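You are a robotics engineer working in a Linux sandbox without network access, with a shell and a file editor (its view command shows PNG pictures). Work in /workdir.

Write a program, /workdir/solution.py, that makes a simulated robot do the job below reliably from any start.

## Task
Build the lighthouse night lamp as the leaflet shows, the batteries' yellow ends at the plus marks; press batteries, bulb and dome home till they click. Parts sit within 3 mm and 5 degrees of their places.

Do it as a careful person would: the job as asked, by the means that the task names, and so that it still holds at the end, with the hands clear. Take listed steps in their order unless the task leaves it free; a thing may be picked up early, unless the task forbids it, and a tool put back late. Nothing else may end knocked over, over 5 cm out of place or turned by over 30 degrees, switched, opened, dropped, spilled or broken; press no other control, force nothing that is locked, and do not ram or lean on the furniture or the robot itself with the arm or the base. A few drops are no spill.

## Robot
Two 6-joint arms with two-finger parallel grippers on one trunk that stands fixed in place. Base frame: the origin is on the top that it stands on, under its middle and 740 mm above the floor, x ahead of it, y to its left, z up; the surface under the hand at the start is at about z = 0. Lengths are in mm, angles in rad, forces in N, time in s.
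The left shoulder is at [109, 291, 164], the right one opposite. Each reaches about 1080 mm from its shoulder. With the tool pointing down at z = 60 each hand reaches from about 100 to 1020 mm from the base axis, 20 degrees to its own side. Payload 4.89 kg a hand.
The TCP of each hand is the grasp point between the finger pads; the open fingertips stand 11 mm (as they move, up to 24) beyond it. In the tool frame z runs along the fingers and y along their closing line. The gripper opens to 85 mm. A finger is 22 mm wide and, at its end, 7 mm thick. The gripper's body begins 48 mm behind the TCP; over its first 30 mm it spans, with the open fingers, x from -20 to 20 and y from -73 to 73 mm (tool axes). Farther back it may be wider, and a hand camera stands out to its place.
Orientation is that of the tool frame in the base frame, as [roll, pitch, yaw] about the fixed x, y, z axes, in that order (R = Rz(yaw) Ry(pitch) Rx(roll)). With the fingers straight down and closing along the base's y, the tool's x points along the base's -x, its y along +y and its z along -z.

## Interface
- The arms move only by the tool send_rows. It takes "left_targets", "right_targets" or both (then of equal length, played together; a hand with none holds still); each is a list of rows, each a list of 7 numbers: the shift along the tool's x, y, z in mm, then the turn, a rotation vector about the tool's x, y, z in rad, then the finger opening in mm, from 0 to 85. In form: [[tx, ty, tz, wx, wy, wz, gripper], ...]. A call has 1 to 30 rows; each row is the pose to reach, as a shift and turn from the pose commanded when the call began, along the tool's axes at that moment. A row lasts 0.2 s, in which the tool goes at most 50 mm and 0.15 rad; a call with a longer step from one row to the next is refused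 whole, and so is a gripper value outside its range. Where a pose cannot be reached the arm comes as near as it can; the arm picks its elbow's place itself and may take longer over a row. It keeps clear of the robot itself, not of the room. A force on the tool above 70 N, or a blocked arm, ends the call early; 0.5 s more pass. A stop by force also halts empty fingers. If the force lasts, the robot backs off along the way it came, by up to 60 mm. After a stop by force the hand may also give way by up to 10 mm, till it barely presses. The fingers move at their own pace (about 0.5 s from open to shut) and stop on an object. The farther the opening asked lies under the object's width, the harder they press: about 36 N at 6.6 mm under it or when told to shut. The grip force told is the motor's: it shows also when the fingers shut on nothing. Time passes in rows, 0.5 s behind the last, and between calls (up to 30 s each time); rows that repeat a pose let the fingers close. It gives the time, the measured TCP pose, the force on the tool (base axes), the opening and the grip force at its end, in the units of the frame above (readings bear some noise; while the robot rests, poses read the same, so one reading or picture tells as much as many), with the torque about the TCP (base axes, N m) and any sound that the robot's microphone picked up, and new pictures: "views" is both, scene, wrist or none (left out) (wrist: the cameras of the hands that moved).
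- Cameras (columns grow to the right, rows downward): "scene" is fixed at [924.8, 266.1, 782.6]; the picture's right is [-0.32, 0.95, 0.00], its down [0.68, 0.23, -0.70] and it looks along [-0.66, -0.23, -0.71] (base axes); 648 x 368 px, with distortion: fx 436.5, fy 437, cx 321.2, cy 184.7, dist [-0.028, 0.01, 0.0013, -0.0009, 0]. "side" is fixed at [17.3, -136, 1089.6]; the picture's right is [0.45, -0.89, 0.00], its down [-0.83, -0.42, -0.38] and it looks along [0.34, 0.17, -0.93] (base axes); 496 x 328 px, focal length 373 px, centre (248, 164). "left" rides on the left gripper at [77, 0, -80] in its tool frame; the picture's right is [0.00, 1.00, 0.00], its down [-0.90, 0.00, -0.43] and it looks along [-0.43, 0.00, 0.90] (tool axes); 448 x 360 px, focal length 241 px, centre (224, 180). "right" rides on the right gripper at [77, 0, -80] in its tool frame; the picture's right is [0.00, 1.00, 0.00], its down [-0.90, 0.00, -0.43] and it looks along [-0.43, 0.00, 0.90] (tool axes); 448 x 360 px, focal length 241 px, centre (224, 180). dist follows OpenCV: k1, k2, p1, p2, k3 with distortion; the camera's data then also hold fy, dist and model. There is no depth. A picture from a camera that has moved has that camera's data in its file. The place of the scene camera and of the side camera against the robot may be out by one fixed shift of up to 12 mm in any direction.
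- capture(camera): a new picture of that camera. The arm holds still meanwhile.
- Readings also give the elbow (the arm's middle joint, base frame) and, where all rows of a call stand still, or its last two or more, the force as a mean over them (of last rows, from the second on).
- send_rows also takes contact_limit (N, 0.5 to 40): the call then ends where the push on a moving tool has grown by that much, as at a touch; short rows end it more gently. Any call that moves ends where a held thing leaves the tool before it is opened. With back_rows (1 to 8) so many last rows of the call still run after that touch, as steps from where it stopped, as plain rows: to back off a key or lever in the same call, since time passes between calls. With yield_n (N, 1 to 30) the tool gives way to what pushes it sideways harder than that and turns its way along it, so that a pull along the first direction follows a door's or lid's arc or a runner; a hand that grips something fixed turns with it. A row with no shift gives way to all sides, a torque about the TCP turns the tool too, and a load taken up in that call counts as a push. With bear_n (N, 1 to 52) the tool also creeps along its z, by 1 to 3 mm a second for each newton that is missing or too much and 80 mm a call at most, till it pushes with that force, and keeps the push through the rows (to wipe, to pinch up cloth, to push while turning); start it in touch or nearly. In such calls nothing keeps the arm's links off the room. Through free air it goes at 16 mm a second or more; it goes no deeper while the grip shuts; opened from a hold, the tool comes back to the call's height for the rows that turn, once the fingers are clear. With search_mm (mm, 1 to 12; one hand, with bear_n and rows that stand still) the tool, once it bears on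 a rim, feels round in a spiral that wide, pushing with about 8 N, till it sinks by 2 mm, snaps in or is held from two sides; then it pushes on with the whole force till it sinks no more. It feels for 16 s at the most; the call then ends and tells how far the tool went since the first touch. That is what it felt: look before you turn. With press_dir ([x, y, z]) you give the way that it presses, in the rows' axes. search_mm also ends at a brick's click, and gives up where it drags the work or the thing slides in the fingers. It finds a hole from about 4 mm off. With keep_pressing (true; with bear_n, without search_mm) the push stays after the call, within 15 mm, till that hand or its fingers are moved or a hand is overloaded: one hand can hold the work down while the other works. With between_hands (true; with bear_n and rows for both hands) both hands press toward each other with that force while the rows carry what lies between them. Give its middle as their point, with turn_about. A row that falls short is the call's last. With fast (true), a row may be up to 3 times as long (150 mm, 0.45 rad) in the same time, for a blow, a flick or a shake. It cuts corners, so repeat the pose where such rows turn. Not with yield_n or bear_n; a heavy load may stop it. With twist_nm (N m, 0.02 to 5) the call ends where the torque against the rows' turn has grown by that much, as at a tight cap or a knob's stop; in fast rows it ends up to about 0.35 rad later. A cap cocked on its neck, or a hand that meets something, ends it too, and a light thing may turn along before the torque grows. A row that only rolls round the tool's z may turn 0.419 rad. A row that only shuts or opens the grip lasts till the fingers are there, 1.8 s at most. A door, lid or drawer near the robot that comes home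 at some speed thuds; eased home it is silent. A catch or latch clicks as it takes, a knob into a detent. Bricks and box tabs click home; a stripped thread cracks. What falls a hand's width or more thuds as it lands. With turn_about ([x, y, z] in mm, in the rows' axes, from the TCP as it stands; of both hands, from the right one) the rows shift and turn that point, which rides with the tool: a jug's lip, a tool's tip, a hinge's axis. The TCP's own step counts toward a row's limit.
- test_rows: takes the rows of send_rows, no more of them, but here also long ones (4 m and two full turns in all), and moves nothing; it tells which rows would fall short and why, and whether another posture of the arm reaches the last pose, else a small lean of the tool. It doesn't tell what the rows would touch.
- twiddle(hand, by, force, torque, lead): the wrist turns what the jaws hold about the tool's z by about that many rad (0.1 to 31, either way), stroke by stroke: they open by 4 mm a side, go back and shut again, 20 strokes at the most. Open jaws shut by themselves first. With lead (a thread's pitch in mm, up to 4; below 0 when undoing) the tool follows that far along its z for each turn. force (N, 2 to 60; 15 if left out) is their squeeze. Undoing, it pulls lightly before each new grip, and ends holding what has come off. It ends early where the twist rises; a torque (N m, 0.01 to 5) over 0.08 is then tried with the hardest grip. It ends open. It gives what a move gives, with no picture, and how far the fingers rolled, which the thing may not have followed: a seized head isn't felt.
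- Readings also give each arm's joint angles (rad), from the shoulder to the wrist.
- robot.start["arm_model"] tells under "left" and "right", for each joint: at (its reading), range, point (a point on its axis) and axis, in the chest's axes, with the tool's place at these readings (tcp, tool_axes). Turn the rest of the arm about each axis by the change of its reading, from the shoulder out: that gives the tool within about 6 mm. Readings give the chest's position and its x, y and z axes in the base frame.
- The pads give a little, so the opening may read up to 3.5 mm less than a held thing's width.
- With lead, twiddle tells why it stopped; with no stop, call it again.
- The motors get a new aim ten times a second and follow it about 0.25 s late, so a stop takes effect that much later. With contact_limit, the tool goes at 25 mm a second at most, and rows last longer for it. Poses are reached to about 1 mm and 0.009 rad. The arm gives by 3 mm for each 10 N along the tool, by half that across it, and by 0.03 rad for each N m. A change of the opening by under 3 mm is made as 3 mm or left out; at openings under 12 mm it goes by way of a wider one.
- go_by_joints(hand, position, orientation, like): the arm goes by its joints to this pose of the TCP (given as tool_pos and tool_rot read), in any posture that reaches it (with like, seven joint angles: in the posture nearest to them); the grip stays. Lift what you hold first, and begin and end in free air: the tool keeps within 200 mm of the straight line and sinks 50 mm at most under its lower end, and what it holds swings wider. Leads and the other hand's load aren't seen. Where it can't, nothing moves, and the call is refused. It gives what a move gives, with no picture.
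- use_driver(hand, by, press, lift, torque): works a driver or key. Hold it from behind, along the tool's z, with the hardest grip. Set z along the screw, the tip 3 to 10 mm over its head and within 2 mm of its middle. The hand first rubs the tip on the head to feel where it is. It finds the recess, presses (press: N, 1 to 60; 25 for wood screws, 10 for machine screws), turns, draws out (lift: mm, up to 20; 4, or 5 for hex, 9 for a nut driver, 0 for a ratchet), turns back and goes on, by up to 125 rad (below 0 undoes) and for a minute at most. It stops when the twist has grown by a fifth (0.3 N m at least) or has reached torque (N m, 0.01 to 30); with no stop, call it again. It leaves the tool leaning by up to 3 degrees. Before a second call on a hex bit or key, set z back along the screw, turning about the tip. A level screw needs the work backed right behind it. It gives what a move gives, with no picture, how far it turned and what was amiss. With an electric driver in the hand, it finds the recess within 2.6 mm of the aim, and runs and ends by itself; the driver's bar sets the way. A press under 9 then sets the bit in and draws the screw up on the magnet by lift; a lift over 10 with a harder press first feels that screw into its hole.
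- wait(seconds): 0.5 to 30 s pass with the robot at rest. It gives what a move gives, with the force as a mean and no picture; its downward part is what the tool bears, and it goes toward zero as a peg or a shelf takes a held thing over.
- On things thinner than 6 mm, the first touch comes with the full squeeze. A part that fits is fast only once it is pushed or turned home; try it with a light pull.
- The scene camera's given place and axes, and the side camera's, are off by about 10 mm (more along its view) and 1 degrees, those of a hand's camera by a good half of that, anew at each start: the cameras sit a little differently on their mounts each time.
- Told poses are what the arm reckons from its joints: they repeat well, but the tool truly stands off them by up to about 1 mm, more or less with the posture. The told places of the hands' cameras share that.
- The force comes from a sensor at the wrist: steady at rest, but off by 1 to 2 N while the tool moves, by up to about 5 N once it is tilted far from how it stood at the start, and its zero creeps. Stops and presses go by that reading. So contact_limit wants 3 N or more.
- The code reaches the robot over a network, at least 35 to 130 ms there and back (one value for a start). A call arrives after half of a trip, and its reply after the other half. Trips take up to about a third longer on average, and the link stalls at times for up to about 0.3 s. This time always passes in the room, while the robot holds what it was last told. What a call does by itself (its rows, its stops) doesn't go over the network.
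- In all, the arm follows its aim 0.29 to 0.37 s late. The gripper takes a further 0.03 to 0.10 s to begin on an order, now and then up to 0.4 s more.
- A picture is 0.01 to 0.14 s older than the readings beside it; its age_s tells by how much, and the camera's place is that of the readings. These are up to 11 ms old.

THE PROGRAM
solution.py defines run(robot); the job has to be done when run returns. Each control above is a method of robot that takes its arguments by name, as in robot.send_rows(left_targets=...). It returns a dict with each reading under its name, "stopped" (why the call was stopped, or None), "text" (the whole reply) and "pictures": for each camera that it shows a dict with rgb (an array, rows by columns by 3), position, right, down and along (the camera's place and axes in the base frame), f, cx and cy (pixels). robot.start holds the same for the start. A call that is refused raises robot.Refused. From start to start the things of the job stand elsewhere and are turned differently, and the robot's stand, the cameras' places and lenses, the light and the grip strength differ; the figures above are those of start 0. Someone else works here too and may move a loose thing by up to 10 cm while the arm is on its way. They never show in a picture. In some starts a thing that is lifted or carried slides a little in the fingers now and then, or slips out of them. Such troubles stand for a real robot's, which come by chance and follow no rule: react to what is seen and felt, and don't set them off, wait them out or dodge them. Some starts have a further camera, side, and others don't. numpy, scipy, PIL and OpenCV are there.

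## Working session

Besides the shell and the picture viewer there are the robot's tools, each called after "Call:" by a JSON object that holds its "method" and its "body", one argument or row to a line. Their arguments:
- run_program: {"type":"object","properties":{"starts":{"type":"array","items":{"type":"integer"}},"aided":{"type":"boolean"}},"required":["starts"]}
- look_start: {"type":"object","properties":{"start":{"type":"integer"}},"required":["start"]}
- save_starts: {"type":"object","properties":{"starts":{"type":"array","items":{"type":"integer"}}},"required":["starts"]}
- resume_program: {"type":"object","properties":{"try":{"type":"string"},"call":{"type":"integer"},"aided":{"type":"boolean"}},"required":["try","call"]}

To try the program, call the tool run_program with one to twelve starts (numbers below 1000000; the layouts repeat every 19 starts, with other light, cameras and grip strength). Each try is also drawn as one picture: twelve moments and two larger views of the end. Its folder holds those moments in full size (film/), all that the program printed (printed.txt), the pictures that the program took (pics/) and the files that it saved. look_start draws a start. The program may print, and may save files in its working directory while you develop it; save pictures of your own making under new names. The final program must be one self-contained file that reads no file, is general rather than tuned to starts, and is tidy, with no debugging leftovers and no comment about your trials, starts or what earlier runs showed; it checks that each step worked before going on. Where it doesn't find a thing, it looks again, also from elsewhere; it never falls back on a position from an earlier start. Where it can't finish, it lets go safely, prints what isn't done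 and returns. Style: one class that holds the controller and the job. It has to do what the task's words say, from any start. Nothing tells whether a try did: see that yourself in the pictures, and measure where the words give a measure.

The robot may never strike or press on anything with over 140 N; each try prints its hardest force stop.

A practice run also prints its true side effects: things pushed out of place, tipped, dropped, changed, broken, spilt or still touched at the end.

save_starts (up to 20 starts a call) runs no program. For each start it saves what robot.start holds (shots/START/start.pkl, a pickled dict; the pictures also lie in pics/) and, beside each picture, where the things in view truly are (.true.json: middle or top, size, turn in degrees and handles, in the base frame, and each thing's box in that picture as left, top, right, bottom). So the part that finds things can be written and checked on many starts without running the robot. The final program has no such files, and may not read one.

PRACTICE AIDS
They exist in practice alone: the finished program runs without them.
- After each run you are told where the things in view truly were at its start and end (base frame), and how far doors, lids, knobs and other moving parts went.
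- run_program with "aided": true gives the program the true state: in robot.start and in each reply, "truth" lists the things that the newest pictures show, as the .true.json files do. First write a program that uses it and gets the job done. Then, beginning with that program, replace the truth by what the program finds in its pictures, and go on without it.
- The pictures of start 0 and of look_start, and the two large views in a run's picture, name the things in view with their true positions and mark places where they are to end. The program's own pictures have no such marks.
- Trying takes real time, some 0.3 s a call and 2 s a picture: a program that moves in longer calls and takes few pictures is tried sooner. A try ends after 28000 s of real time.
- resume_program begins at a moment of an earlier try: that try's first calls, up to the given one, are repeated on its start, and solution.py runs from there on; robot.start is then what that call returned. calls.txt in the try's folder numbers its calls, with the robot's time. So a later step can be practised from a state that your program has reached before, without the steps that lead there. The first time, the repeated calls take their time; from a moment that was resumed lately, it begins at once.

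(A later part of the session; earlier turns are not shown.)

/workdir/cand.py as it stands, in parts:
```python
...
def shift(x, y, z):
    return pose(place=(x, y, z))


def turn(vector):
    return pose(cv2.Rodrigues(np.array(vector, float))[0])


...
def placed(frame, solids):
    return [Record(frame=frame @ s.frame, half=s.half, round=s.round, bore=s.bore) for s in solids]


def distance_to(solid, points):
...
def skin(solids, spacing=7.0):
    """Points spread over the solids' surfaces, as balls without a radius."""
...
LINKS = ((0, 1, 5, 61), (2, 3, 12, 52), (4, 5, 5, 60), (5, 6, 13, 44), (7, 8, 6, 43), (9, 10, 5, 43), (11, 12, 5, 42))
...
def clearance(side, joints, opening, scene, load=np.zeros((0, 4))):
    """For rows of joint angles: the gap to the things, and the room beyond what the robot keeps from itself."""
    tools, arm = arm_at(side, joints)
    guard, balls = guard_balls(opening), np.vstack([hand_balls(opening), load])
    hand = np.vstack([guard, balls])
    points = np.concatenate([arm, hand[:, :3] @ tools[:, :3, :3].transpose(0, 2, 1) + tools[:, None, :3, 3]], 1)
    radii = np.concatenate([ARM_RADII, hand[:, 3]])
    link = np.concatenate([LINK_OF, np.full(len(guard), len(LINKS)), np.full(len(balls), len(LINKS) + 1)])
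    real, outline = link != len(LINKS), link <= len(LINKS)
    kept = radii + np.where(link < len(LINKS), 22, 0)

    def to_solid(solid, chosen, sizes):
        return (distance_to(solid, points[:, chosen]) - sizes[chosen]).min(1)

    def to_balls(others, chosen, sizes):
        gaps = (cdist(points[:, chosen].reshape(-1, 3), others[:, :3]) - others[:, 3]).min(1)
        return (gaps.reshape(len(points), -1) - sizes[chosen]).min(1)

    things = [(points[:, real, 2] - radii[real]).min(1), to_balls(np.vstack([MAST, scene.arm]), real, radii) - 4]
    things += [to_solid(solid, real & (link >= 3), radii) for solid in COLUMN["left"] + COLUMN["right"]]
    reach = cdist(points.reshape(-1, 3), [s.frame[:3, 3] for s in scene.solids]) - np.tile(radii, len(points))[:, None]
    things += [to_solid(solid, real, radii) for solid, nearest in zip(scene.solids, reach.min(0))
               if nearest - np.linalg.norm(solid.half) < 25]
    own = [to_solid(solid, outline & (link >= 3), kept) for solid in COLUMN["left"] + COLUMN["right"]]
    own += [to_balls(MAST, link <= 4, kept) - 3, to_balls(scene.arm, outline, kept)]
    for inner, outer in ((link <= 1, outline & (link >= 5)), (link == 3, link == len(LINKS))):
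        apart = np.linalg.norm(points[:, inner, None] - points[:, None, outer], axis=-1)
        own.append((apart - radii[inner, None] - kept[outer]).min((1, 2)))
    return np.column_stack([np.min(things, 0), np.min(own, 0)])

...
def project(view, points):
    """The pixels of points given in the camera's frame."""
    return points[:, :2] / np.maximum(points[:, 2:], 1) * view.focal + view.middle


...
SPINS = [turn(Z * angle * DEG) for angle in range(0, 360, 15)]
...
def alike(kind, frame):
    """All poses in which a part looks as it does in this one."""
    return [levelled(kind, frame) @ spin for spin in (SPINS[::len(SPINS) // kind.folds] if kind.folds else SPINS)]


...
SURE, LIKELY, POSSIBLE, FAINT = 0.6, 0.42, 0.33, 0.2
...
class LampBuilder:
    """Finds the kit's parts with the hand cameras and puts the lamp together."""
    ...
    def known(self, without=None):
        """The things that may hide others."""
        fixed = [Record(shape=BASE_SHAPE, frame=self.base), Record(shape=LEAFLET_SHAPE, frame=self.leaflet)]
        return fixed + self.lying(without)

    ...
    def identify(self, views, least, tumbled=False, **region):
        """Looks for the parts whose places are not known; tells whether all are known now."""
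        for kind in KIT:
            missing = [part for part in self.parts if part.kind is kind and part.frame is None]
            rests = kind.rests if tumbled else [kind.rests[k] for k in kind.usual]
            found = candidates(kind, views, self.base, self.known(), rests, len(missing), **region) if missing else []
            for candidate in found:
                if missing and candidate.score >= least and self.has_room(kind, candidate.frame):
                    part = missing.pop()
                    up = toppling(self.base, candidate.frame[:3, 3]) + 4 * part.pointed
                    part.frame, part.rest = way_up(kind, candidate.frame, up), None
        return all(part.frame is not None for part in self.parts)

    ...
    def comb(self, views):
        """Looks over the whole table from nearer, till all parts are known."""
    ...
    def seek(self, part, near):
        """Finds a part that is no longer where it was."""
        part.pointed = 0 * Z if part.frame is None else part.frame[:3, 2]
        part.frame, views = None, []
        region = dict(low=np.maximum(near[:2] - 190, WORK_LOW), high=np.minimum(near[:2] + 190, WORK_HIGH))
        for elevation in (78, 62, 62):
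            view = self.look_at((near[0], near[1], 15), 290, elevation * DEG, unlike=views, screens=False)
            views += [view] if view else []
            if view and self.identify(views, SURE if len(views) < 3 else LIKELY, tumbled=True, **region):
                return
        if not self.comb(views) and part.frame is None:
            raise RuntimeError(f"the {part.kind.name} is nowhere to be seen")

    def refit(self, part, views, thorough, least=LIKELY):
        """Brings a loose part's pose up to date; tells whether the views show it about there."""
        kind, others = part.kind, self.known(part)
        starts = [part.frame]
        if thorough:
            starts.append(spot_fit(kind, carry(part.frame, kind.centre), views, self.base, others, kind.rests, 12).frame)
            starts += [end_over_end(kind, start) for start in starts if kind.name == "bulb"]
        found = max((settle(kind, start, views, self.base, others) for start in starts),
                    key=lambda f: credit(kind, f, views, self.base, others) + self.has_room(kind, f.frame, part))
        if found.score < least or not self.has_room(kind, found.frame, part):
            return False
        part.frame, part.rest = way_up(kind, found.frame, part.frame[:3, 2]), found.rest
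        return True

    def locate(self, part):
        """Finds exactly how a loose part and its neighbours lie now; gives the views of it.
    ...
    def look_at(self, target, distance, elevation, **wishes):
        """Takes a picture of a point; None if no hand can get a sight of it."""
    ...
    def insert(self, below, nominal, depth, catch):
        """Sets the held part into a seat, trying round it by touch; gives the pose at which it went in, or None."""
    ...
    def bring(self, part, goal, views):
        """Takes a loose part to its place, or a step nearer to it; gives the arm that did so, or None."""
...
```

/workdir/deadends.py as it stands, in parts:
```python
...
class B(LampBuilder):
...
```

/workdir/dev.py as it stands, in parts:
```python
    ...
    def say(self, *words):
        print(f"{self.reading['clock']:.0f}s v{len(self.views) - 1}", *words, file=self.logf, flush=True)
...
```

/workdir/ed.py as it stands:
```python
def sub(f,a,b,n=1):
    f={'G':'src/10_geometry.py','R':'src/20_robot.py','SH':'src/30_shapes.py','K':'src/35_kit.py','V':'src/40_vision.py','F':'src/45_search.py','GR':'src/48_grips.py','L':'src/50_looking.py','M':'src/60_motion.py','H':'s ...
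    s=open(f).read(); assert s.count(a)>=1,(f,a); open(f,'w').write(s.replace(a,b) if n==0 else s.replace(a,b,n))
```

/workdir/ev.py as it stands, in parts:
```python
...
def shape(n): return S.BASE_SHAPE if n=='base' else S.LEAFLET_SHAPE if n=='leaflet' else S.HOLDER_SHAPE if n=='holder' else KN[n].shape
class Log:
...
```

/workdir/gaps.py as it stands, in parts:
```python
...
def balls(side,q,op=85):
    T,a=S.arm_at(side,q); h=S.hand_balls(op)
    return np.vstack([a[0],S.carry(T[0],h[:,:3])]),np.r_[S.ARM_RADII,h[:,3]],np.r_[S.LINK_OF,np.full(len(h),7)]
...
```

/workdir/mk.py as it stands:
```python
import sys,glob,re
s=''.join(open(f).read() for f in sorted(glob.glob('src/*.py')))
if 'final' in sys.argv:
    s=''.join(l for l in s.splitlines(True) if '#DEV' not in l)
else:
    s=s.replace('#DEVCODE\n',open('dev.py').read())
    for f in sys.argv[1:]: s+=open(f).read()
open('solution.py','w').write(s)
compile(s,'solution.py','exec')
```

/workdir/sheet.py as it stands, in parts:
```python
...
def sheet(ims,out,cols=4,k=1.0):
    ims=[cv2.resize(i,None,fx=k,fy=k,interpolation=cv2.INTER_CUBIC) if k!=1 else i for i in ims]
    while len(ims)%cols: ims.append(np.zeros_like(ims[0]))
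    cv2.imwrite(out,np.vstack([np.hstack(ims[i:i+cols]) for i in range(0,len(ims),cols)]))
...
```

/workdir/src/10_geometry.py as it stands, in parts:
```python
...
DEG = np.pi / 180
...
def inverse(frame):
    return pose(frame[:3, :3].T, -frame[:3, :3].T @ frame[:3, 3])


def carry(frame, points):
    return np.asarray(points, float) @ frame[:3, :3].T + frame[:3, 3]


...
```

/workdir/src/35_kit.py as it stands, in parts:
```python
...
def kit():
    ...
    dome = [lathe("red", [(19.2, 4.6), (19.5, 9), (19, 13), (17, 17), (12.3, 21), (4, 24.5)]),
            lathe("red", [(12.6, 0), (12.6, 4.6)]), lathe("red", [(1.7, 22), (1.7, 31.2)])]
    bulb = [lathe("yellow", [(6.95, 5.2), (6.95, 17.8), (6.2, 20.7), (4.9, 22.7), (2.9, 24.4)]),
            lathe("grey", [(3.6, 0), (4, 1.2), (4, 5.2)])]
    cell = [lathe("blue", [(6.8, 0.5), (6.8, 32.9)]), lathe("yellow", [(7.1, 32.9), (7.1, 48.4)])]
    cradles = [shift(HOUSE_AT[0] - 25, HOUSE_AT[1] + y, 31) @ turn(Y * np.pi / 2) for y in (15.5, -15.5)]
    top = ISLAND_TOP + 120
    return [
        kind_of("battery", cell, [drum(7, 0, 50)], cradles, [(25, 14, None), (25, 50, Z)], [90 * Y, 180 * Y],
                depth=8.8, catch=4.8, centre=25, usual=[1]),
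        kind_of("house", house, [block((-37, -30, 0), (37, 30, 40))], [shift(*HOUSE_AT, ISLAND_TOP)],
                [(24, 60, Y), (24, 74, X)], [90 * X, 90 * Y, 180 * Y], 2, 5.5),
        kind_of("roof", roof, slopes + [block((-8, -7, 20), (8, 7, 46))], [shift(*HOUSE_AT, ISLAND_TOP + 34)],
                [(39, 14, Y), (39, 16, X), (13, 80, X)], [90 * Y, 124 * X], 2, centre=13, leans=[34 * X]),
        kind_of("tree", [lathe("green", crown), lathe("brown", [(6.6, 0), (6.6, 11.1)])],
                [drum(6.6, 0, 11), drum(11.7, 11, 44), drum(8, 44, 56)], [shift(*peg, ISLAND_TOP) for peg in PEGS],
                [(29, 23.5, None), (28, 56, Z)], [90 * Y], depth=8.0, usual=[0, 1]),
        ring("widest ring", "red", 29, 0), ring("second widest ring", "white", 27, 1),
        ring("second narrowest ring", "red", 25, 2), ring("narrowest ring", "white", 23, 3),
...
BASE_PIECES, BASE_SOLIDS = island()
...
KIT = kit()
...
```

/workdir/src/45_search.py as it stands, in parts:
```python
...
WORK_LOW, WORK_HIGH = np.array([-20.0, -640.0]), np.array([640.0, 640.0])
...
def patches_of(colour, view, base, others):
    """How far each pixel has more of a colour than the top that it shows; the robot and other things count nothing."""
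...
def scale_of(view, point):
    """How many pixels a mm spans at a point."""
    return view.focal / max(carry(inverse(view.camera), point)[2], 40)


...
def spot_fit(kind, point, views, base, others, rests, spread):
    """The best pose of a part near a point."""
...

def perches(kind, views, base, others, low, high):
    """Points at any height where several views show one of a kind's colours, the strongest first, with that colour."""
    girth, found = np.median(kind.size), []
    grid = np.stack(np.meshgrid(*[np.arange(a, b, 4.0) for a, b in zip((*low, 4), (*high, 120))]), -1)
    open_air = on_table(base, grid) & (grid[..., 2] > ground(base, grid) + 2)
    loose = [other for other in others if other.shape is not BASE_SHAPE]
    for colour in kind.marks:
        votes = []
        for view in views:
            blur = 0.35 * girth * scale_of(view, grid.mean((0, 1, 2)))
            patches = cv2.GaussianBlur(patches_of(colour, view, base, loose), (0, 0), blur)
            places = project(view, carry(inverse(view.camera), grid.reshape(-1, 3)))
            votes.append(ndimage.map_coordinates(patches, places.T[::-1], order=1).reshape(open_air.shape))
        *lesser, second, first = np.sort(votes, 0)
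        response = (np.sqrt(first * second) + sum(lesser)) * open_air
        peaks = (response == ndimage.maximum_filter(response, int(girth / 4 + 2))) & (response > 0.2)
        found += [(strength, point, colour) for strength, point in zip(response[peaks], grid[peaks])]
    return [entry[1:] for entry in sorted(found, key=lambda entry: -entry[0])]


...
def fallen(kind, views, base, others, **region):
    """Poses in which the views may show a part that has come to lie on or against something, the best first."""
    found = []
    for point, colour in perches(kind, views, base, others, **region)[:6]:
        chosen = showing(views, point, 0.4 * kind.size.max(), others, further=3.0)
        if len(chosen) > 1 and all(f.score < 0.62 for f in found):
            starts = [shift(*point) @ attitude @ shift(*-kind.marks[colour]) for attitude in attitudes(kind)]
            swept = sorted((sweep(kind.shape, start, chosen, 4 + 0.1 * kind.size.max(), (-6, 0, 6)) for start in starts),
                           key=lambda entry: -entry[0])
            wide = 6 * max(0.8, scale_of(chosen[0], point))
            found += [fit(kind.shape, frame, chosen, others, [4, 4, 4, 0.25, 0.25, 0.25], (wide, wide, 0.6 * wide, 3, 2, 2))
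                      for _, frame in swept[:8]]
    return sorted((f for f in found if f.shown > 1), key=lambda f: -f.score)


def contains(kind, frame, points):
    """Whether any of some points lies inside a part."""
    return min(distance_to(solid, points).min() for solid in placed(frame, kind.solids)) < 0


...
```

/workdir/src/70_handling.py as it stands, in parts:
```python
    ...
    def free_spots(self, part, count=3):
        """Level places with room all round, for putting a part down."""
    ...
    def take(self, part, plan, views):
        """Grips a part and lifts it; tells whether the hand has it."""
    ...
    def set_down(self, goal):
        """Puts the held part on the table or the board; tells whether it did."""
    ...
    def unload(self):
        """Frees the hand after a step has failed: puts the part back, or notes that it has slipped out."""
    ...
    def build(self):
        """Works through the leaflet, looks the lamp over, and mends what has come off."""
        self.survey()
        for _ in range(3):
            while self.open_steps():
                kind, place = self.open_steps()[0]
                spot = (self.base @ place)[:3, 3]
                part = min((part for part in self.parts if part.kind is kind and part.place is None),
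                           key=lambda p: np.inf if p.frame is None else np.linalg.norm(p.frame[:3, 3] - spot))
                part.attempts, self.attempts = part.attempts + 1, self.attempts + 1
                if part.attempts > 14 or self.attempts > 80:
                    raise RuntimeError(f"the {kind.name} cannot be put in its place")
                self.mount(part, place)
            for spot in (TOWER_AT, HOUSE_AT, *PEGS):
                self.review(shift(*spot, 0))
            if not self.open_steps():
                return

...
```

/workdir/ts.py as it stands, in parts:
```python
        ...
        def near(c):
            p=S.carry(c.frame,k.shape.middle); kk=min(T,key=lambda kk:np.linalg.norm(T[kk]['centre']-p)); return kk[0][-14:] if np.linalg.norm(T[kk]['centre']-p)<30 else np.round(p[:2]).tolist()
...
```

```bash
cd /workdir; python3 - <<'E'
from ed import *
sub('F','''def perches(kind, views, base, others, low, high):''','''def perches(kind, views, base, others, low=WORK_LOW, high=WORK_HIGH):''')
sub('F','''        votes = []
        for view in views:
            blur = 0.35 * girth * scale_of(view, grid.mean((0, 1, 2)))
            patches = cv2.GaussianBlur(patches_of(colour, view, base, loose), (0, 0), blur)
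            places = project(view, carry(inverse(view.camera), grid.reshape(-1, 3)))
            votes.append(ndimage.map_coordinates(patches, places.T[::-1], order=1).reshape(open_air.shape))
        *lesser, second, first = np.sort(votes, 0)
        response = (np.sqrt(first * second) + sum(lesser)) * open_air
''','''        votes = np.zeros((3, *open_air.shape), np.float32)
        for view in views:
            blur = 0.3 * girth * view.focal / view.camera[2, 3]
            patches = cv2.GaussianBlur(patches_of(colour, view, base, loose), (0, 0), blur)
            places = project(view, carry(inverse(view.camera), grid.reshape(-1, 3)))
            vote = ndimage.map_coordinates(patches, places.T[::-1], order=1).reshape(1, *open_air.shape)
            votes = np.sort(np.concatenate([votes, vote]), 0)[1:]
        response = (votes[0] + np.sqrt(votes[1] * votes[2])) * open_air
''')
sub('F','''    return sorted((f for f in found if f.shown > 1), key=lambda f: -f.score)''','''    return sorted((f for f in found if f.shown > 1 and f.score > 0.5), key=lambda f: -f.score)''')
sub('F','''def contains(kind, frame, points):''','''def around(point, reach):
    """The part of the table about a point."""
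    return dict(low=np.maximum(point[:2] - reach, WORK_LOW), high=np.minimum(point[:2] + reach, WORK_HIGH))


def contains(kind, frame, points):''')
sub('L','''            for candidate in found:
''','''            if missing and tumbled and len(views) > 1 and not any(f.score > SURE and f.shown > 1 for f in found):
                found += fallen(kind, views, self.base, self.known(), **region)
                found.sort(key=lambda f: -f.score * min(f.shown, 1.2))
            for candidate in found:
''')
sub('L','''        """Finds a part that is no longer where it was."""
        part.pointed = 0 * Z if part.frame is None else part.frame[:3, 2]
        part.frame, views = None, []
        region = dict(low=np.maximum(near[:2] - 190, WORK_LOW), high=np.minimum(near[:2] + 190, WORK_HIGH))
        for elevation in (78, 62, 62):
            view = self.look_at((near[0], near[1], 15), 290, elevation * DEG, unlike=views, screens=False)
            views += [view] if view else []
            if view and self.identify(views, SURE if len(views) < 3 else LIKELY, tumbled=True, **region):
                return
        if not self.comb(views) and part.frame is None:
''','''        """Finds a part that is no longer where it was: near a point, about the lamp, or anywhere on the table."""
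        part.pointed = 0 * Z if part.frame is None else part.frame[:3, 2]
        part.frame, views = None, []
        for spot in (near, self.base[:3, 3]):
            for number, elevation in enumerate((78, 62, 62)):
                views += filter(None, [self.look_at((spot[0], spot[1], 15), 290, elevation * DEG, unlike=views, screens=False)])
                if number and self.identify(views, (SURE, LIKELY)[number - 1], tumbled=True, **around(spot, 190)):
                    return
        if not self.comb(views) and part.frame is None:
''')
sub('L','''            starts.append(spot_fit(kind, carry(part.frame, kind.centre), views, self.base, others, kind.rests, 12).frame)
''','''            middle = carry(part.frame, kind.centre)
            starts.append(spot_fit(kind, middle, views, self.base, others, kind.rests, 12).frame)
            if part.near is not None:
                starts += [found.frame for found in fallen(kind, views, self.base, others, **around(middle, 35))[:1]]
''')
sub('H','key=lambda p: np.inf if p.frame is None else','key=lambda p: 0 if p.frame is None else')
sub('R','''    kept = radii + np.where(link < len(LINKS), 22, 0)
''','''    kept = radii + np.where(link < len(LINKS), 22, 0)
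    # The flat caps of the joints stand out beyond their balls.
    bulk = radii + np.where(link < len(LINKS) - 1, 22, 0)
''')
sub('R','''- np.tile(radii, len(points))[:, None]
    things += [to_solid(solid, real, radii) for''','''- np.tile(bulk, len(points))[:, None]
    things += [to_solid(solid, real, bulk) for''')
E
python3 /tmp/fall.py | cut -c1-200 | grep -v "^033"; python3 mk.py x_drop.py
```

```text
     [(np.float64(0.79), np.float64(2.0), [288.0, -49.0, 36.0], 89), (np.float64(0.77), np.float64(2.0), [288.0, -49.0, 36.0], 88)] T {(153.0, -202.0, 7.0): 0, (287.0, -48.0, 36.0): 19}
     [(np.float64(0.77), np.float64(2.9), [288.0, -48.0, 36.0], 88), (np.float64(0.77), np.float64(2.9), [288.0, -48.0, 36.0], 89)] T {(153.0, -202.0, 7.0): 0, (287.0, -48.0, 36.0): 19}
     [(np.float64(0.82), np.float64(2.0), [307.0, -27.0, 36.0], 89), (np.float64(0.81), np.float64(2.0), [307.0, -27.0, 36.0], 88)] T {(306.0, -27.0, 36.0): 131, (149.0, 9.0, 7.0): 0}
     [(np.float64(0.81), np.float64(3.0), [307.0, -27.0, 36.0], 90), (np.float64(0.81), np.float64(3.0), [307.0, -27.0, 36.0], 90)] T {(306.0, -27.0, 36.0): 131, (149.0, 9.0, 7.0): 0}
     [(np.float64(0.83), np.float64(2.0), [264.0, 25.0, 57.0], 1), (np.float64(0.83), np.float64(2.0), [264.0, 25.0, 57.0], 1)] T {(156.0, 150.0, 28.0): 0, (264.0, 25.0, 57.0): 0}
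     [(np.float64(0.85), np.float64(3.0), [264.0, 24.0, 56.0], 0), (np.float64(0.85), np.float64(3.0), [264.0, 24.0, 56.0], 0)] T {(156.0, 150.0, 28.0): 0, (264.0, 25.0, 57.0): 0}
     [(np.float64(0.85), np.float64(3.0), [233.0, -157.0, 28.0], 90), (np.float64(0.85), np.float64(3.0), [233.0, -157.0, 28.0], 90)] T {(367.0, -20.0, 40.0): 0, (233.0, -157.0, 28.0): 22}
     [(np.float64(0.61), np.float64(1.0), [421.0, 33.0, 26.0], 172), (np.float64(0.6), np.float64(1.2), [421.0, 33.0, 30.0], 162)] T {(423.0, 33.0, 32.0): 151}
     [(np.float64(0.56), np.float64(1.2), [421.0, 33.0, 26.0], 174), (np.float64(0.5), np.float64(1.3), [418.0, 39.0, 26.0], 158)] T {(423.0, 33.0, 32.0): 151}
```

Call:
{"method": "run_program", "body": {
  "starts": [600,602,603,604,605,607],
  "aided": true
}}

```text
start 600: the program ran to its end; ended at 1454 s after 913 calls; force stops 0; side effects: none; picture: runs/034_start600/film.png
truly, at the start (base frame, mm): keeper house middle [406.0, -199.0, 29.0], turned -46.0 degrees; house roof middle [469.0, -365.0, 32.0], turned -77.0 degrees; widest tower ring middle [415.0, 215.0, 27.0], turned -90.0 degrees; second widest tower ring middle [477.0, 390.0, 25.0], turned 146.0 degrees; second narrowest tower ring middle [415.0, 310.0, 27.0], turned -90.0 degrees; narrowest tower ring middle [320.0, 210.0, 27.0], turned -90.0 degrees; lantern gallery middle [305.0, -305.0, 20.0], turned -90.0 degrees; lantern tube middle [166.0, 392.0, 16.0], turned 88.0 degrees; poplar tree middle [264.0, 409.0, 37.0], turned -48.0 degrees; poplar tree middle [155.0, -27.0, 28.0], turned -86.0 degrees; lamp battery middle [153.0, -202.0, 7.0], turned 94.0 degrees; lamp battery middle [158.0, -120.0, 7.0], turned 119.0 degrees; lantern bulb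 middle [186.0, 285.0, 11.0], turned -161.0 degrees; lantern dome middle [142.0, -282.0, 16.0], turned 101.0 degrees; lighthouse leaflet middle [597.0, 15.0, 133.0], turned -89.0 degrees
truly, at the end (base frame, mm): keeper house middle [351.0, -20.0, 49.0], turned -90.0 degrees; house roof middle [351.0, -21.0, 86.0], turned -90.0 degrees; widest tower ring middle [349.0, 84.0, 47.0], turned -101.0 degrees; second widest tower ring middle [349.0, 84.0, 77.0], turned -180.0 degrees; second narrowest tower ring middle [350.0, 84.0, 107.0], turned -119.0 degrees; narrowest tower ring middle [349.0, 84.0, 137.0], turned -90.0 degrees; lantern gallery middle [349.0, 84.0, 160.0], turned -57.0 degrees; lantern tube middle [349.0, 84.0, 177.0], turned -31.0 degrees; poplar tree middle [283.0, -71.0, 57.0], turned -85.0 degrees; poplar tree middle [282.0, 42.0, 57.0], turned -51.0 degrees; lamp battery middle [336.0, -20.0, 40.0], turned -90.0 degrees; lamp battery middle [367.0, -20.0, 40.0], turned -90.0 degrees; lantern bulb middle [349.0, 84.0, 174.0], turned -169.0 degrees; lantern dome middle [349.0, 84.0, 204.0], turned 135.0 degrees
The lamp is built.
clock 1454 cpu 73 calls 867 views 185

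start 602: the program ran to its end; ended at 665 s after 138 calls; force stops 0; side effects: none; picture: runs/034_start602/film.png
truly, at the start (base frame, mm): keeper house middle [448.0, -185.0, 29.0], turned 67.0 degrees; house roof middle [462.0, -353.0, 32.0], turned -83.0 degrees; widest tower ring middle [415.0, 215.0, 27.0], turned -90.0 degrees; second widest tower ring middle [320.0, 305.0, 27.0], turned -90.0 degrees; second narrowest tower ring middle [435.0, 357.0, 27.0], turned -144.0 degrees; narrowest tower ring middle [320.0, 210.0, 27.0], turned -90.0 degrees; lantern gallery middle [305.0, -305.0, 20.0], turned -90.0 degrees; lantern tube middle [152.0, 306.0, 16.0], turned -51.0 degrees; poplar tree middle [106.0, 124.0, 28.0], turned 78.0 degrees; poplar tree middle [197.0, 25.0, 37.0], turned -14.0 degrees; lamp battery middle [176.0, -235.0, 7.0], turned -70.0 degrees; lamp battery middle [163.0, -23.0, 7.0], turned 177.0 degrees; lantern bulb middle [213.0, 387.0, 16.0], turned -76.0 degrees; lantern dome middle [153.0, -302.0, 16.0], turned -104.0 degrees; lighthouse leaflet middle [600.0, 20.0, 133.0], turned -90.0 degrees; lighthouse island base middle [335.0, 20.0, 26.0], turned -90.0 degrees
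truly, at the end (base frame, mm): keeper house middle [448.0, -185.0, 29.0], turned 67.0 degrees; house roof middle [462.0, -353.0, 32.0], turned -83.0 degrees; widest tower ring middle [415.0, 215.0, 27.0], turned -90.0 degrees; second widest tower ring middle [320.0, 305.0, 27.0], turned -90.0 degrees; second narrowest tower ring middle [435.0, 357.0, 27.0], turned -144.0 degrees; narrowest tower ring middle [320.0, 210.0, 27.0], turned -90.0 degrees; lantern gallery middle [305.0, -305.0, 20.0], turned -90.0 degrees; lantern tube middle [152.0, 306.0, 16.0], turned -51.0 degrees; poplar tree middle [106.0, 124.0, 28.0], turned 78.0 degrees; poplar tree middle [197.0, 25.0, 37.0], turned -14.0 degrees; lamp battery middle [176.0, -235.0, 7.0], turned -70.0 degrees; lamp battery middle [323.0, -13.0, 36.0], turned -34.0 degrees; lantern bulb middle [213.0, 387.0, 16.0], turned 6.0 degrees; lantern dome middle [153.0, -302.0, 16.0], turned -104.0 degrees
Stopped: the battery cannot be put in its place.
Not done: battery, battery, house, roof, tree, tree, widest ring, second widest ring, second narrowest ring, narrowest ring, gallery, bulb, tube, dome.
clock 665 cpu 1425 calls 136 views 54

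start 603: the program ran to its end; ended at 2093 s after 933 calls; force stops 0; side effects: none; picture: runs/034_start603/film.png
truly, at the start (base frame, mm): keeper house middle [395.0, -180.0, 29.0], turned -90.0 degrees; house roof middle [472.0, -344.0, 32.0], turned -172.0 degrees; widest tower ring middle [425.0, 237.0, 27.0], turned -104.0 degrees; second widest tower ring middle [484.0, 389.0, 24.0], turned 25.0 degrees; second narrowest tower ring middle [390.0, 332.0, 27.0], turned 96.0 degrees; narrowest tower ring middle [320.0, 210.0, 27.0], turned -90.0 degrees; lantern gallery middle [305.0, -305.0, 20.0], turned -90.0 degrees; lantern tube middle [235.0, 310.0, 25.0], turned -90.0 degrees; poplar tree middle [145.0, -71.0, 28.0], turned -70.0 degrees; poplar tree middle [126.0, 235.0, 28.0], turned -85.0 degrees; lamp battery middle [166.0, -122.0, 7.0], turned -158.0 degrees; lamp battery middle [149.0, 9.0, 7.0], turned 14.0 degrees; lantern bulb middle [200.0, 424.0, 7.0], turned 77.0 degrees; lantern dome middle [133.0, -281.0, 16.0], turned 160.0 degrees; lighthouse leaflet middle [594.0, 9.0, 133.0], turned -89.0 degrees; lighthouse island base middle [335.0, 20.0, 26.0], turned -90.0 degrees
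truly, at the end (base frame, mm): keeper house middle [351.0, -21.0, 49.0], turned -90.0 degrees; house roof middle [352.0, -21.0, 86.0], turned -90.0 degrees; widest tower ring middle [349.0, 83.0, 47.0], turned -104.0 degrees; second widest tower ring middle [350.0, 83.0, 77.0], turned 90.0 degrees; second narrowest tower ring middle [350.0, 83.0, 107.0], turned 82.0 degrees; narrowest tower ring middle [350.0, 83.0, 137.0], turned -90.0 degrees; lantern gallery middle [350.0, 83.0, 160.0], turned -43.0 degrees; lantern tube middle [235.0, 310.0, 25.0], turned -90.0 degrees; poplar tree middle [282.0, 42.0, 57.0], turned -78.0 degrees; poplar tree middle [283.0, -71.0, 57.0], turned -111.0 degrees; lamp battery middle [336.0, -21.0, 40.0], turned -90.0 degrees; lamp battery middle [367.0, -21.0, 40.0], turned -90.0 degrees; lantern bulb middle [151.0, 449.0, 7.0], turned 63.0 degrees; lantern dome middle [133.0, -281.0, 16.0], turned 160.0 degrees
Stopped: the bulb cannot be put in its place.
Not done: bulb, tube, dome.
clock 2093 cpu 563 calls 850 views 215

start 604: the program ran to its end; ended at 555 s after 320 calls; force stops 0; side effects: lh tree1 on the floor; picture: runs/034_start604/film.png
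truly, at the start (base frame, mm): keeper house middle [443.0, -181.0, 29.0], turned 152.0 degrees; house roof middle [411.0, -376.0, 31.0], turned 135.0 degrees; widest tower ring middle [421.0, 227.0, 27.0], turned 162.0 degrees; second widest tower ring middle [320.0, 305.0, 27.0], turned -90.0 degrees; second narrowest tower ring middle [455.0, 370.0, 27.0], turned 52.0 degrees; narrowest tower ring middle [320.0, 210.0, 27.0], turned -90.0 degrees; lantern gallery middle [311.0, -368.0, 20.0], turned 13.0 degrees; lantern tube middle [235.0, 310.0, 25.0], turned -90.0 degrees; poplar tree middle [156.0, 150.0, 28.0], turned 168.0 degrees; poplar tree middle [171.0, -49.0, 28.0], turned -169.0 degrees; lamp battery middle [129.0, -175.0, 7.0], turned 166.0 degrees; lamp battery middle [164.0, -229.0, 7.0], turned -29.0 degrees; lantern bulb middle [173.0, 361.0, 7.0], turned -115.0 degrees; lantern dome middle [124.0, -299.0, 16.0], turned 115.0 degrees; lighthouse leaflet middle [600.0, 20.0, 133.0], turned -90.0 degrees; lighthouse island base middle [335.0, 20.0, 26.0], turned -90.0 degrees
truly, at the end (base frame, mm): keeper house middle [351.0, -21.0, 49.0], turned -90.0 degrees; house roof middle [351.0, -21.0, 86.0], turned 90.0 degrees; widest tower ring middle [421.0, 227.0, 27.0], turned 163.0 degrees; second widest tower ring middle [320.0, 305.0, 27.0], turned -90.0 degrees; second narrowest tower ring middle [455.0, 370.0, 27.0], turned 52.0 degrees; narrowest tower ring middle [320.0, 210.0, 27.0], turned -90.0 degrees; lantern gallery middle [311.0, -368.0, 20.0], turned 13.0 degrees; lantern tube middle [235.0, 310.0, 25.0], turned -90.0 degrees; poplar tree middle [156.0, 150.0, 28.0], turned 168.0 degrees; poplar tree middle [-9.0, 57.0, -728.0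], turned -133.0 degrees; lamp battery middle [367.0, -20.0, 40.0], turned -90.0 degrees; lamp battery middle [336.0, -20.0, 40.0], turned -90.0 degrees; lantern bulb middle [173.0, 361.0, 7.0], turned -115.0 degrees; lantern dome middle [124.0, -299.0, 16.0], turned 115.0 degrees
Stopped: the tree is nowhere to be seen.
Not done: tree, tree, widest ring, second widest ring, second narrowest ring, narrowest ring, gallery, bulb, tube, dome.
clock 555 cpu 47 calls 301 views 89

start 605: the program ran to its end; ended at 1515 s after 891 calls; force stops 0; side effects: none; picture: runs/034_start605/film.png
truly, at the start (base frame, mm): keeper house middle [419.0, -188.0, 29.0], turned 10.0 degrees; house roof middle [446.0, -275.0, 32.0], turned 176.0 degrees; widest tower ring middle [405.0, 202.0, 27.0], turned -163.0 degrees; second widest tower ring middle [433.0, 386.0, 27.0], turned -115.0 degrees; second narrowest tower ring middle [401.0, 283.0, 27.0], turned -22.0 degrees; narrowest tower ring middle [320.0, 210.0, 27.0], turned -90.0 degrees; lantern gallery middle [305.0, -305.0, 20.0], turned -90.0 degrees; lantern tube middle [117.0, 283.0, 16.0], turned -92.0 degrees; poplar tree middle [82.0, 180.0, 28.0], turned 105.0 degrees; poplar tree middle [153.0, 307.0, 12.0], turned 145.0 degrees; lamp battery middle [172.0, -110.0, 7.0], turned 102.0 degrees; lamp battery middle [164.0, -209.0, 7.0], turned 165.0 degrees; lantern bulb middle [186.0, 401.0, 9.0], turned -151.0 degrees; lantern dome middle [120.0, -300.0, 16.0], turned 52.0 degrees; lighthouse leaflet middle [592.0, 24.0, 133.0], turned -89.0 degrees; lighthouse island base middle [335.0, 20.0, 26.0], turned -90.0 degrees
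truly, at the end (base frame, mm): keeper house middle [351.0, -21.0, 49.0], turned 90.0 degrees; house roof middle [351.0, -21.0, 86.0], turned 90.0 degrees; widest tower ring middle [349.0, 83.0, 47.0], turned -166.0 degrees; second widest tower ring middle [350.0, 84.0, 77.0], turned -91.0 degrees; second narrowest tower ring middle [350.0, 84.0, 107.0], turned -38.0 degrees; narrowest tower ring middle [350.0, 84.0, 137.0], turned -90.0 degrees; lantern gallery middle [350.0, 84.0, 160.0], turned -43.0 degrees; lantern tube middle [350.0, 84.0, 177.0], turned -123.0 degrees; poplar tree middle [283.0, 41.0, 57.0], turned 81.0 degrees; poplar tree middle [284.0, -72.0, 57.0], turned 107.0 degrees; lamp battery middle [367.0, -20.0, 40.0], turned -90.0 degrees; lamp battery middle [336.0, -20.0, 40.0], turned -90.0 degrees; lantern bulb middle [350.0, 84.0, 174.0], turned -114.0 degrees; lantern dome middle [350.0, 84.0, 204.0], turned -116.0 degrees
The lamp is built.
clock 1514 cpu 126 calls 838 views 197

start 607: the program ran to its end; ended at 1907 s after 1075 calls; force stops 0; side effects: none; picture: runs/034_start607/film.png
truly, at the start (base frame, mm): keeper house middle [395.0, -280.0, 29.0], turned -90.0 degrees; house roof middle [418.0, -477.0, 31.0], turned -16.0 degrees; widest tower ring middle [453.0, 110.0, 27.0], turned -107.0 degrees; second widest tower ring middle [320.0, 205.0, 27.0], turned -90.0 degrees; second narrowest tower ring middle [434.0, 271.0, 27.0], turned -93.0 degrees; narrowest tower ring middle [320.0, 110.0, 27.0], turned -90.0 degrees; lantern gallery middle [481.0, -382.0, 18.0], turned 87.0 degrees; lantern tube middle [98.0, 228.0, 16.0], turned -163.0 degrees; poplar tree middle [101.0, 84.0, 28.0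], turned 171.0 degrees; poplar tree middle [137.0, 162.0, 12.0], turned -86.0 degrees; lamp battery middle [167.0, -252.0, 7.0], turned 150.0 degrees; lamp battery middle [149.0, -312.0, 7.0], turned -29.0 degrees; lantern bulb middle [178.0, 316.0, 7.0], turned -45.0 degrees; lantern dome middle [227.0, -380.0, 25.0], turned -90.0 degrees; lighthouse leaflet middle [600.0, -80.0, 133.0], turned -90.0 degrees; lighthouse island base middle [335.0, -80.0, 26.0], turned -90.0 degrees
truly, at the end (base frame, mm): keeper house middle [351.0, -121.0, 49.0], turned -90.0 degrees; house roof middle [351.0, -121.0, 86.0], turned 90.0 degrees; widest tower ring middle [349.0, -17.0, 47.0], turned -110.0 degrees; second widest tower ring middle [349.0, -16.0, 77.0], turned -90.0 degrees; second narrowest tower ring middle [350.0, -16.0, 107.0], turned -136.0 degrees; narrowest tower ring middle [350.0, -16.0, 137.0], turned 90.0 degrees; lantern gallery middle [350.0, -16.0, 160.0], turned 132.0 degrees; lantern tube middle [350.0, -16.0, 177.0], turned -95.0 degrees; poplar tree middle [283.0, -59.0, 57.0], turned 134.0 degrees; poplar tree middle [283.0, -172.0, 57.0], turned 30.0 degrees; lamp battery middle [367.0, -121.0, 40.0], turned -90.0 degrees; lamp battery middle [336.0, -120.0, 40.0], turned -90.0 degrees; lantern bulb middle [350.0, -16.0, 174.0], turned 42.0 degrees; lantern dome middle [350.0, -16.0, 204.0], turned -74.0 degrees
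The lamp is built.
clock 1907 cpu 138 calls 1017 views 240
```

```bash
cd /workdir; md5sum solution.py final_v3.py; for s in 602 603; do echo "== $s"; grep -v "^  \(File\|  \)\|^Trace\|^$" runs/034_start$s/dev.txt | tail -12 | cut -c1-200; done; for s in 600 602 603 604 605 607; do echo "== $s"; grep "FORCED\|UNDONE" runs/034_start$s/dev.txt | cut -c1-60 | tr '\n' ';'; echo; done; python3 - <<'E'
from ev import *
A=Log('034_start602'); B=Log('034_start603')
ims=[cv2.resize(L.view(n).raw[::-1,::-1,::-1],(448,360)) for L,n in ((A,len(A.views)-1),(A,len(A.views)-2),(B,len(B.views)-3),(B,len(B.views)-4))]
sheet(ims,'v/a.png',4)
E
```

```text
da4f351d55ba99e5c2f970c4d0056323  solution.py
71b141a8f5920e26304f42447c021aef  final_v3.py
== 602
465s v41 refit battery sc 0.76 sh 3.0 rest 1 [322.7 -13.1  36.2] d [0. 0. 0.] tilt 90.0 yaw -34.7 T[323.0, -13.0, 36.0] err[-0.3 -0.1  0.2] tilt 10 yaw -34.0
465s v41 plan battery None
506s v44 refit battery sc 0.79 sh 3.0 rest 1 [322.7 -13.1  36.2] d [-0.1 -0.1 -0. ] tilt 90.0 yaw -34.4 T[323.0, -13.0, 36.0] err[-0.3 -0.1  0.2] tilt 10 yaw -34.0
506s v44 plan battery None
547s v47 refit battery sc 0.75 sh 3.0 rest 1 [322.7 -13.   36.2] d [-0.   0.1  0. ] tilt 90.0 yaw -34.4 T[323.0, -13.0, 36.0] err[-0.3 -0.   0.2] tilt 10 yaw -34.0
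547s v47 plan battery None
588s v50 refit battery sc 0.76 sh 3.0 rest 1 [322.6 -13.1  36.2] d [-0.1 -0.1  0. ] tilt 90.0 yaw -34.3 T[323.0, -13.0, 36.0] err[-0.4 -0.1  0.2] tilt 10 yaw -34.0
588s v50 plan battery None
629s v53 refit battery sc 0.77 sh 3.0 rest 1 [322.7 -13.1  36.2] d [ 0.1  0.  -0. ] tilt 90.0 yaw -34.6 T[323.0, -13.0, 36.0] err[-0.3 -0.1  0.2] tilt 10 yaw -34.0
629s v53 plan battery None
629s v53 Traceback (most recent call last):
RuntimeError: the battery cannot be put in its place
== 603
1982s v206 last bulb sc 0.64 sh 5.0 rest - [150.8 452.6   8.7] d [-0.1 -0.3  0.2] tilt 62.9 yaw -164.4 T[151.0, 449.0, 7.0] err[-1.1  3.4  1.3] tilt 90 yaw 63.0
1982s v206 SHORT left 0 [None] [ 1.35 -0.3   1.1   0.8   1.58  0.8 ] (row 1: the arm would meet the robot's body; short by 26.0 mm and 0.017 rad; no clear post
1982s v206 SHORT left 0 [None] [ 1.35 -0.3   1.1   0.8   1.58  0.8 ] (row 1: the arm would meet the robot's body; short by 26.0 mm and 0.017 rad; another postu
2000s v208 built gallery sc 0.82 sh 2.0 rest - [349.3  82.9 157.9] d [-0.5 -0.7 -0.1] tilt 1.0 yaw -89.9 T[350.0, 83.0, 160.0] err[-0.6 -0.1 -0.6] tilt 0 yaw -43.0
2029s v211 refit bulb sc 0.59 sh 3.0 rest 1 [150.1 449.9   7. ] d [-0.7 -2.7 -1.7] tilt 90.0 yaw 152.4 T[151.0, 449.0, 7.0] err[-0.   0.4  0. ] tilt 90 yaw 63.0
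2029s v211 plan bulb stage [319. 373.  16.] left cost 12.21 w 14/36 skew 0.7 lean 60/60 [16.1  0.   0.2]
2076s v212 last bulb sc 0.61 sh 5.0 rest - [149.6 449.5   7. ] d [-0.5 -0.4 -0. ] tilt 90.0 yaw -26.7 T[151.0, 449.0, 7.0] err[-0.5  0.1  0. ] tilt 90 yaw 63.0
2076s v212 SHORT left 0 [[-0.695, 0.16, 2.546, 1.708, 1.967, -0.244], array([ 3. , -3.1])] [ 1.35 -0.3   1.1   0.8   1.57  0.8 ] (row 1: the arm would meet the robot's body; short by 25.0 mm and 0.0 r
2076s v212 SHORT left 0 [[-0.695, 0.16, 2.546, 1.708, 1.967, -0.244], array([ 3. , -3.1])] [ 1.35 -0.3   1.1   0.8   1.57  0.8 ] (row 1: the arm would meet the robot's body; short by 25.0 mm and 0.0 r
2089s v214 built gallery sc 0.80 sh 2.0 rest - [349.6  82.9 157.9] d [-0.3 -0.7 -0.1] tilt 0.8 yaw -91.0 T[350.0, 83.0, 160.0] err[-0.4 -0.2 -0.6] tilt 0 yaw -43.0
2089s v214 Traceback (most recent call last):
RuntimeError: the bulb cannot be put in its place
== 600
273s v37 FORCED DROP roof [ 470. -280.  153.];368s v51 FORCED DROP tree [213.  -3.  99.];600s v74 FORCED DROP widest ring [396. 170.  88.];748s v92 FORCED DROP second widest ring [227. 190.  89.];837s v106 FORCED DROP second narrowest ring [405. 206. 114.];
== 602
125s v16 FORCED DROP battery [322. -14. 113.];
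== 603
124s v16 FORCED DROP battery [289. -51. 100.];396s v48 FORCED DROP roof [ 472. -312.  128.];844s v99 FORCED DROP second narrowest ring [391. 240. 127.];935s v113 FORCED DROP narrowest ring [320. 210. 108.];1118s v137 FORCED DROP bulb [208. 417.  72.];
== 604
207s v30 FORCED DROP house [ 410. -113.  103.];429s v59 FORCED DROP tree [188. -39.  90.];
== 605
351s v47 FORCED DROP roof [384. -77. 162.];503s v67 FORCED DROP tree [133. 158.  95.];682s v90 FORCED DROP widest ring [398. 182.  83.];904s v123 FORCED DROP gallery [ 376. -190.  153.];1284s v166 FORCED DROP dome [ 268. -158.  176.];
== 607
316s v41 FORCED DROP roof [ 388. -442.  110.];836s v112 FORCED DROP narrowest ring [347.  19. 175.];994s v133 FORCED DROP gallery [ 443. -386.   80.];1126s v148 FORCED DROP bulb [199. 290.  72.];1311s v171 FORCED DROP tube [ 99. 228. 146.];
```

View /workdir/v/a.png

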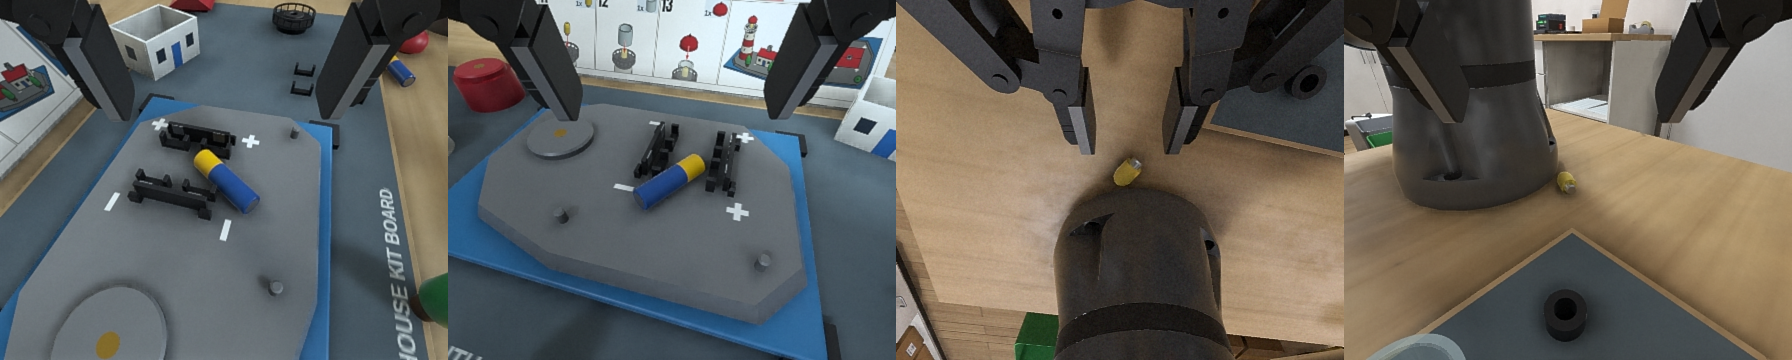

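```bash
cd /workdir; python3 - <<'E'
from ed import *
sub('K','''cradles, [(25, 14, None), (25, 50, Z)], [90 * Y, 180 * Y],
                depth=8.8''','''cradles,
                [(25, 14, None), (25, 50, Z), (14, 14, None), (36, 14, None), (6, 14, None), (44, 14, None)],
                [90 * Y, 180 * Y], depth=8.8''')
E
grep -n '"battery"' -A3 src/35_kit.py; python3 mk.py final; cp solution.py cand.py; cp final_v3.py solution.py
cat > /tmp/b602.py <<'E'
import sys,time; sys.path.insert(0,'/workdir'); sys.argv=['x','cand.py','none']
exec(open('deadends.py').read().split('rng = np.random')[0])
rng=np.random.default_rng(1); kind=KIT[0]; n=0
cases=[(322.7,-13.1,-34.6)]
while len(cases)<14:
    x,y,a=rng.uniform(300,400),rng.uniform(-65,25),rng.uniform(0,360)
    b=B(20); f=shift(x,y,29)@turn(Z*a*DEG)@kind.rests[1]; pts=carry(f,kind.skin[:,:3])
    d=min(distance_to(s,pts).min() for s in placed(b.base,BASE_SOLIDS[3:]))
    if 0<d<4: cases.append((x,y,a))
for x,y,a in cases:
    b=B(20); part=b.cur=b.parts[0]; part.frame,part.rest=shift(x,y,29)@turn(Z*a*DEG)@kind.rests[1],1; part.attempts=2; b.done=False; t=time.time()
    r=b.bring(part,b.base@kind.places[0],[])
    print(np.round((x,y,a)),r,r and (b.done,round(b.p.cost,1),b.p.grip.local[:3,3].round(1)),f'{time.time()-t:.0f}s',flush=True)
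E
timeout 570 python3 /tmp/b602.py
```

```text
99:        kind_of("battery", cell, [drum(7, 0, 50)], cradles,
100-                [(25, 14, None), (25, 50, Z), (14, 14, None), (36, 14, None), (6, 14, None), (44, 14, None)],
101-                [90 * Y, 180 * Y], depth=8.8, catch=4.8, centre=25, usual=[1]),
102-        kind_of("house", house, [block((-37, -30, 0), (37, 30, 40))], [shift(*HOUSE_AT, ISLAND_TOP)],
[323. -13. -35.] right (False, np.float64(2.1), array([20. , -0. , -0.5])) 11s
[395. -37. 152.] left (True, np.float64(1.7), array([20.,  0., 25.])) 2s
[383. -28. 198.] left (False, np.float64(1.7), array([20.,  0., 14.])) 11s
[315.   9. 246.] right (False, np.float64(2.1), array([20. , -0. , -0.5])) 13s
[319. -58. 308.] left (False, np.float64(2.0), array([20., -0., 44.])) 10s
[302.  -4. 331.] right (True, np.float64(1.0), array([20.,  0., 25.])) 1s
[301. -41. 152.] left (True, np.float64(1.1), array([20.,  0., 25.])) 1s
[369. -20.  28.] left (False, np.float64(5.3), array([20.6, -0. , 20.6])) 130s
[377. -18.  54.] right (False, np.float64(2.0), array([20., -0., 25.])) 122s
[385. -54. 264.] left (False, np.float64(1.9), array([20.,  0., 44.])) 12s
[319. -30.  83.] right (False, np.float64(1.8), array([20., -0., 36.])) 12s
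[391. -63. 109.] left (True, np.float64(1.2), array([20.,  0., 25.])) 1s
[345. -32. 172.] None None 223s
[377. -17. 220.] left (False, np.float64(2.7), array([20. , -0. , -0.5])) 12s
```

```bash
cd /workdir; cat > x_roof.py <<'E'


_mount = LampBuilder.mount
def mount(self, part, place):
    if part.kind.name == 'roof' and not getattr(self, 'laid', False) and part.frame is not None:
        self.laid = True
        views = self.locate(part)
        f = turn(X * 100 * DEG) @ shift(*-part.kind.centre)
        f = shift(0, 0, -carry(f, part.shape.points)[:, 2].min()) @ f
        goals = [(0, form) for spot in self.free_spots(part, 2) for spin in SPINS for form in alike(part.kind, shift(*spot) @ spin @ f)]
        plan = self.plan(part, goals, 12)
        keep, self.doomed = getattr(self, 'doomed', set()), set()
        if plan and self.take(part, plan, views):
            self.say('FORCED LAY', self.set_down(plan.goal))
        self.doomed = keep - {3}
        if self.held: self.unload()
        return
    return _mount(self, part, place)
LampBuilder.mount = mount
E
python3 mk.py x_drop.py x_roof.py
```

```text
(no output)
```

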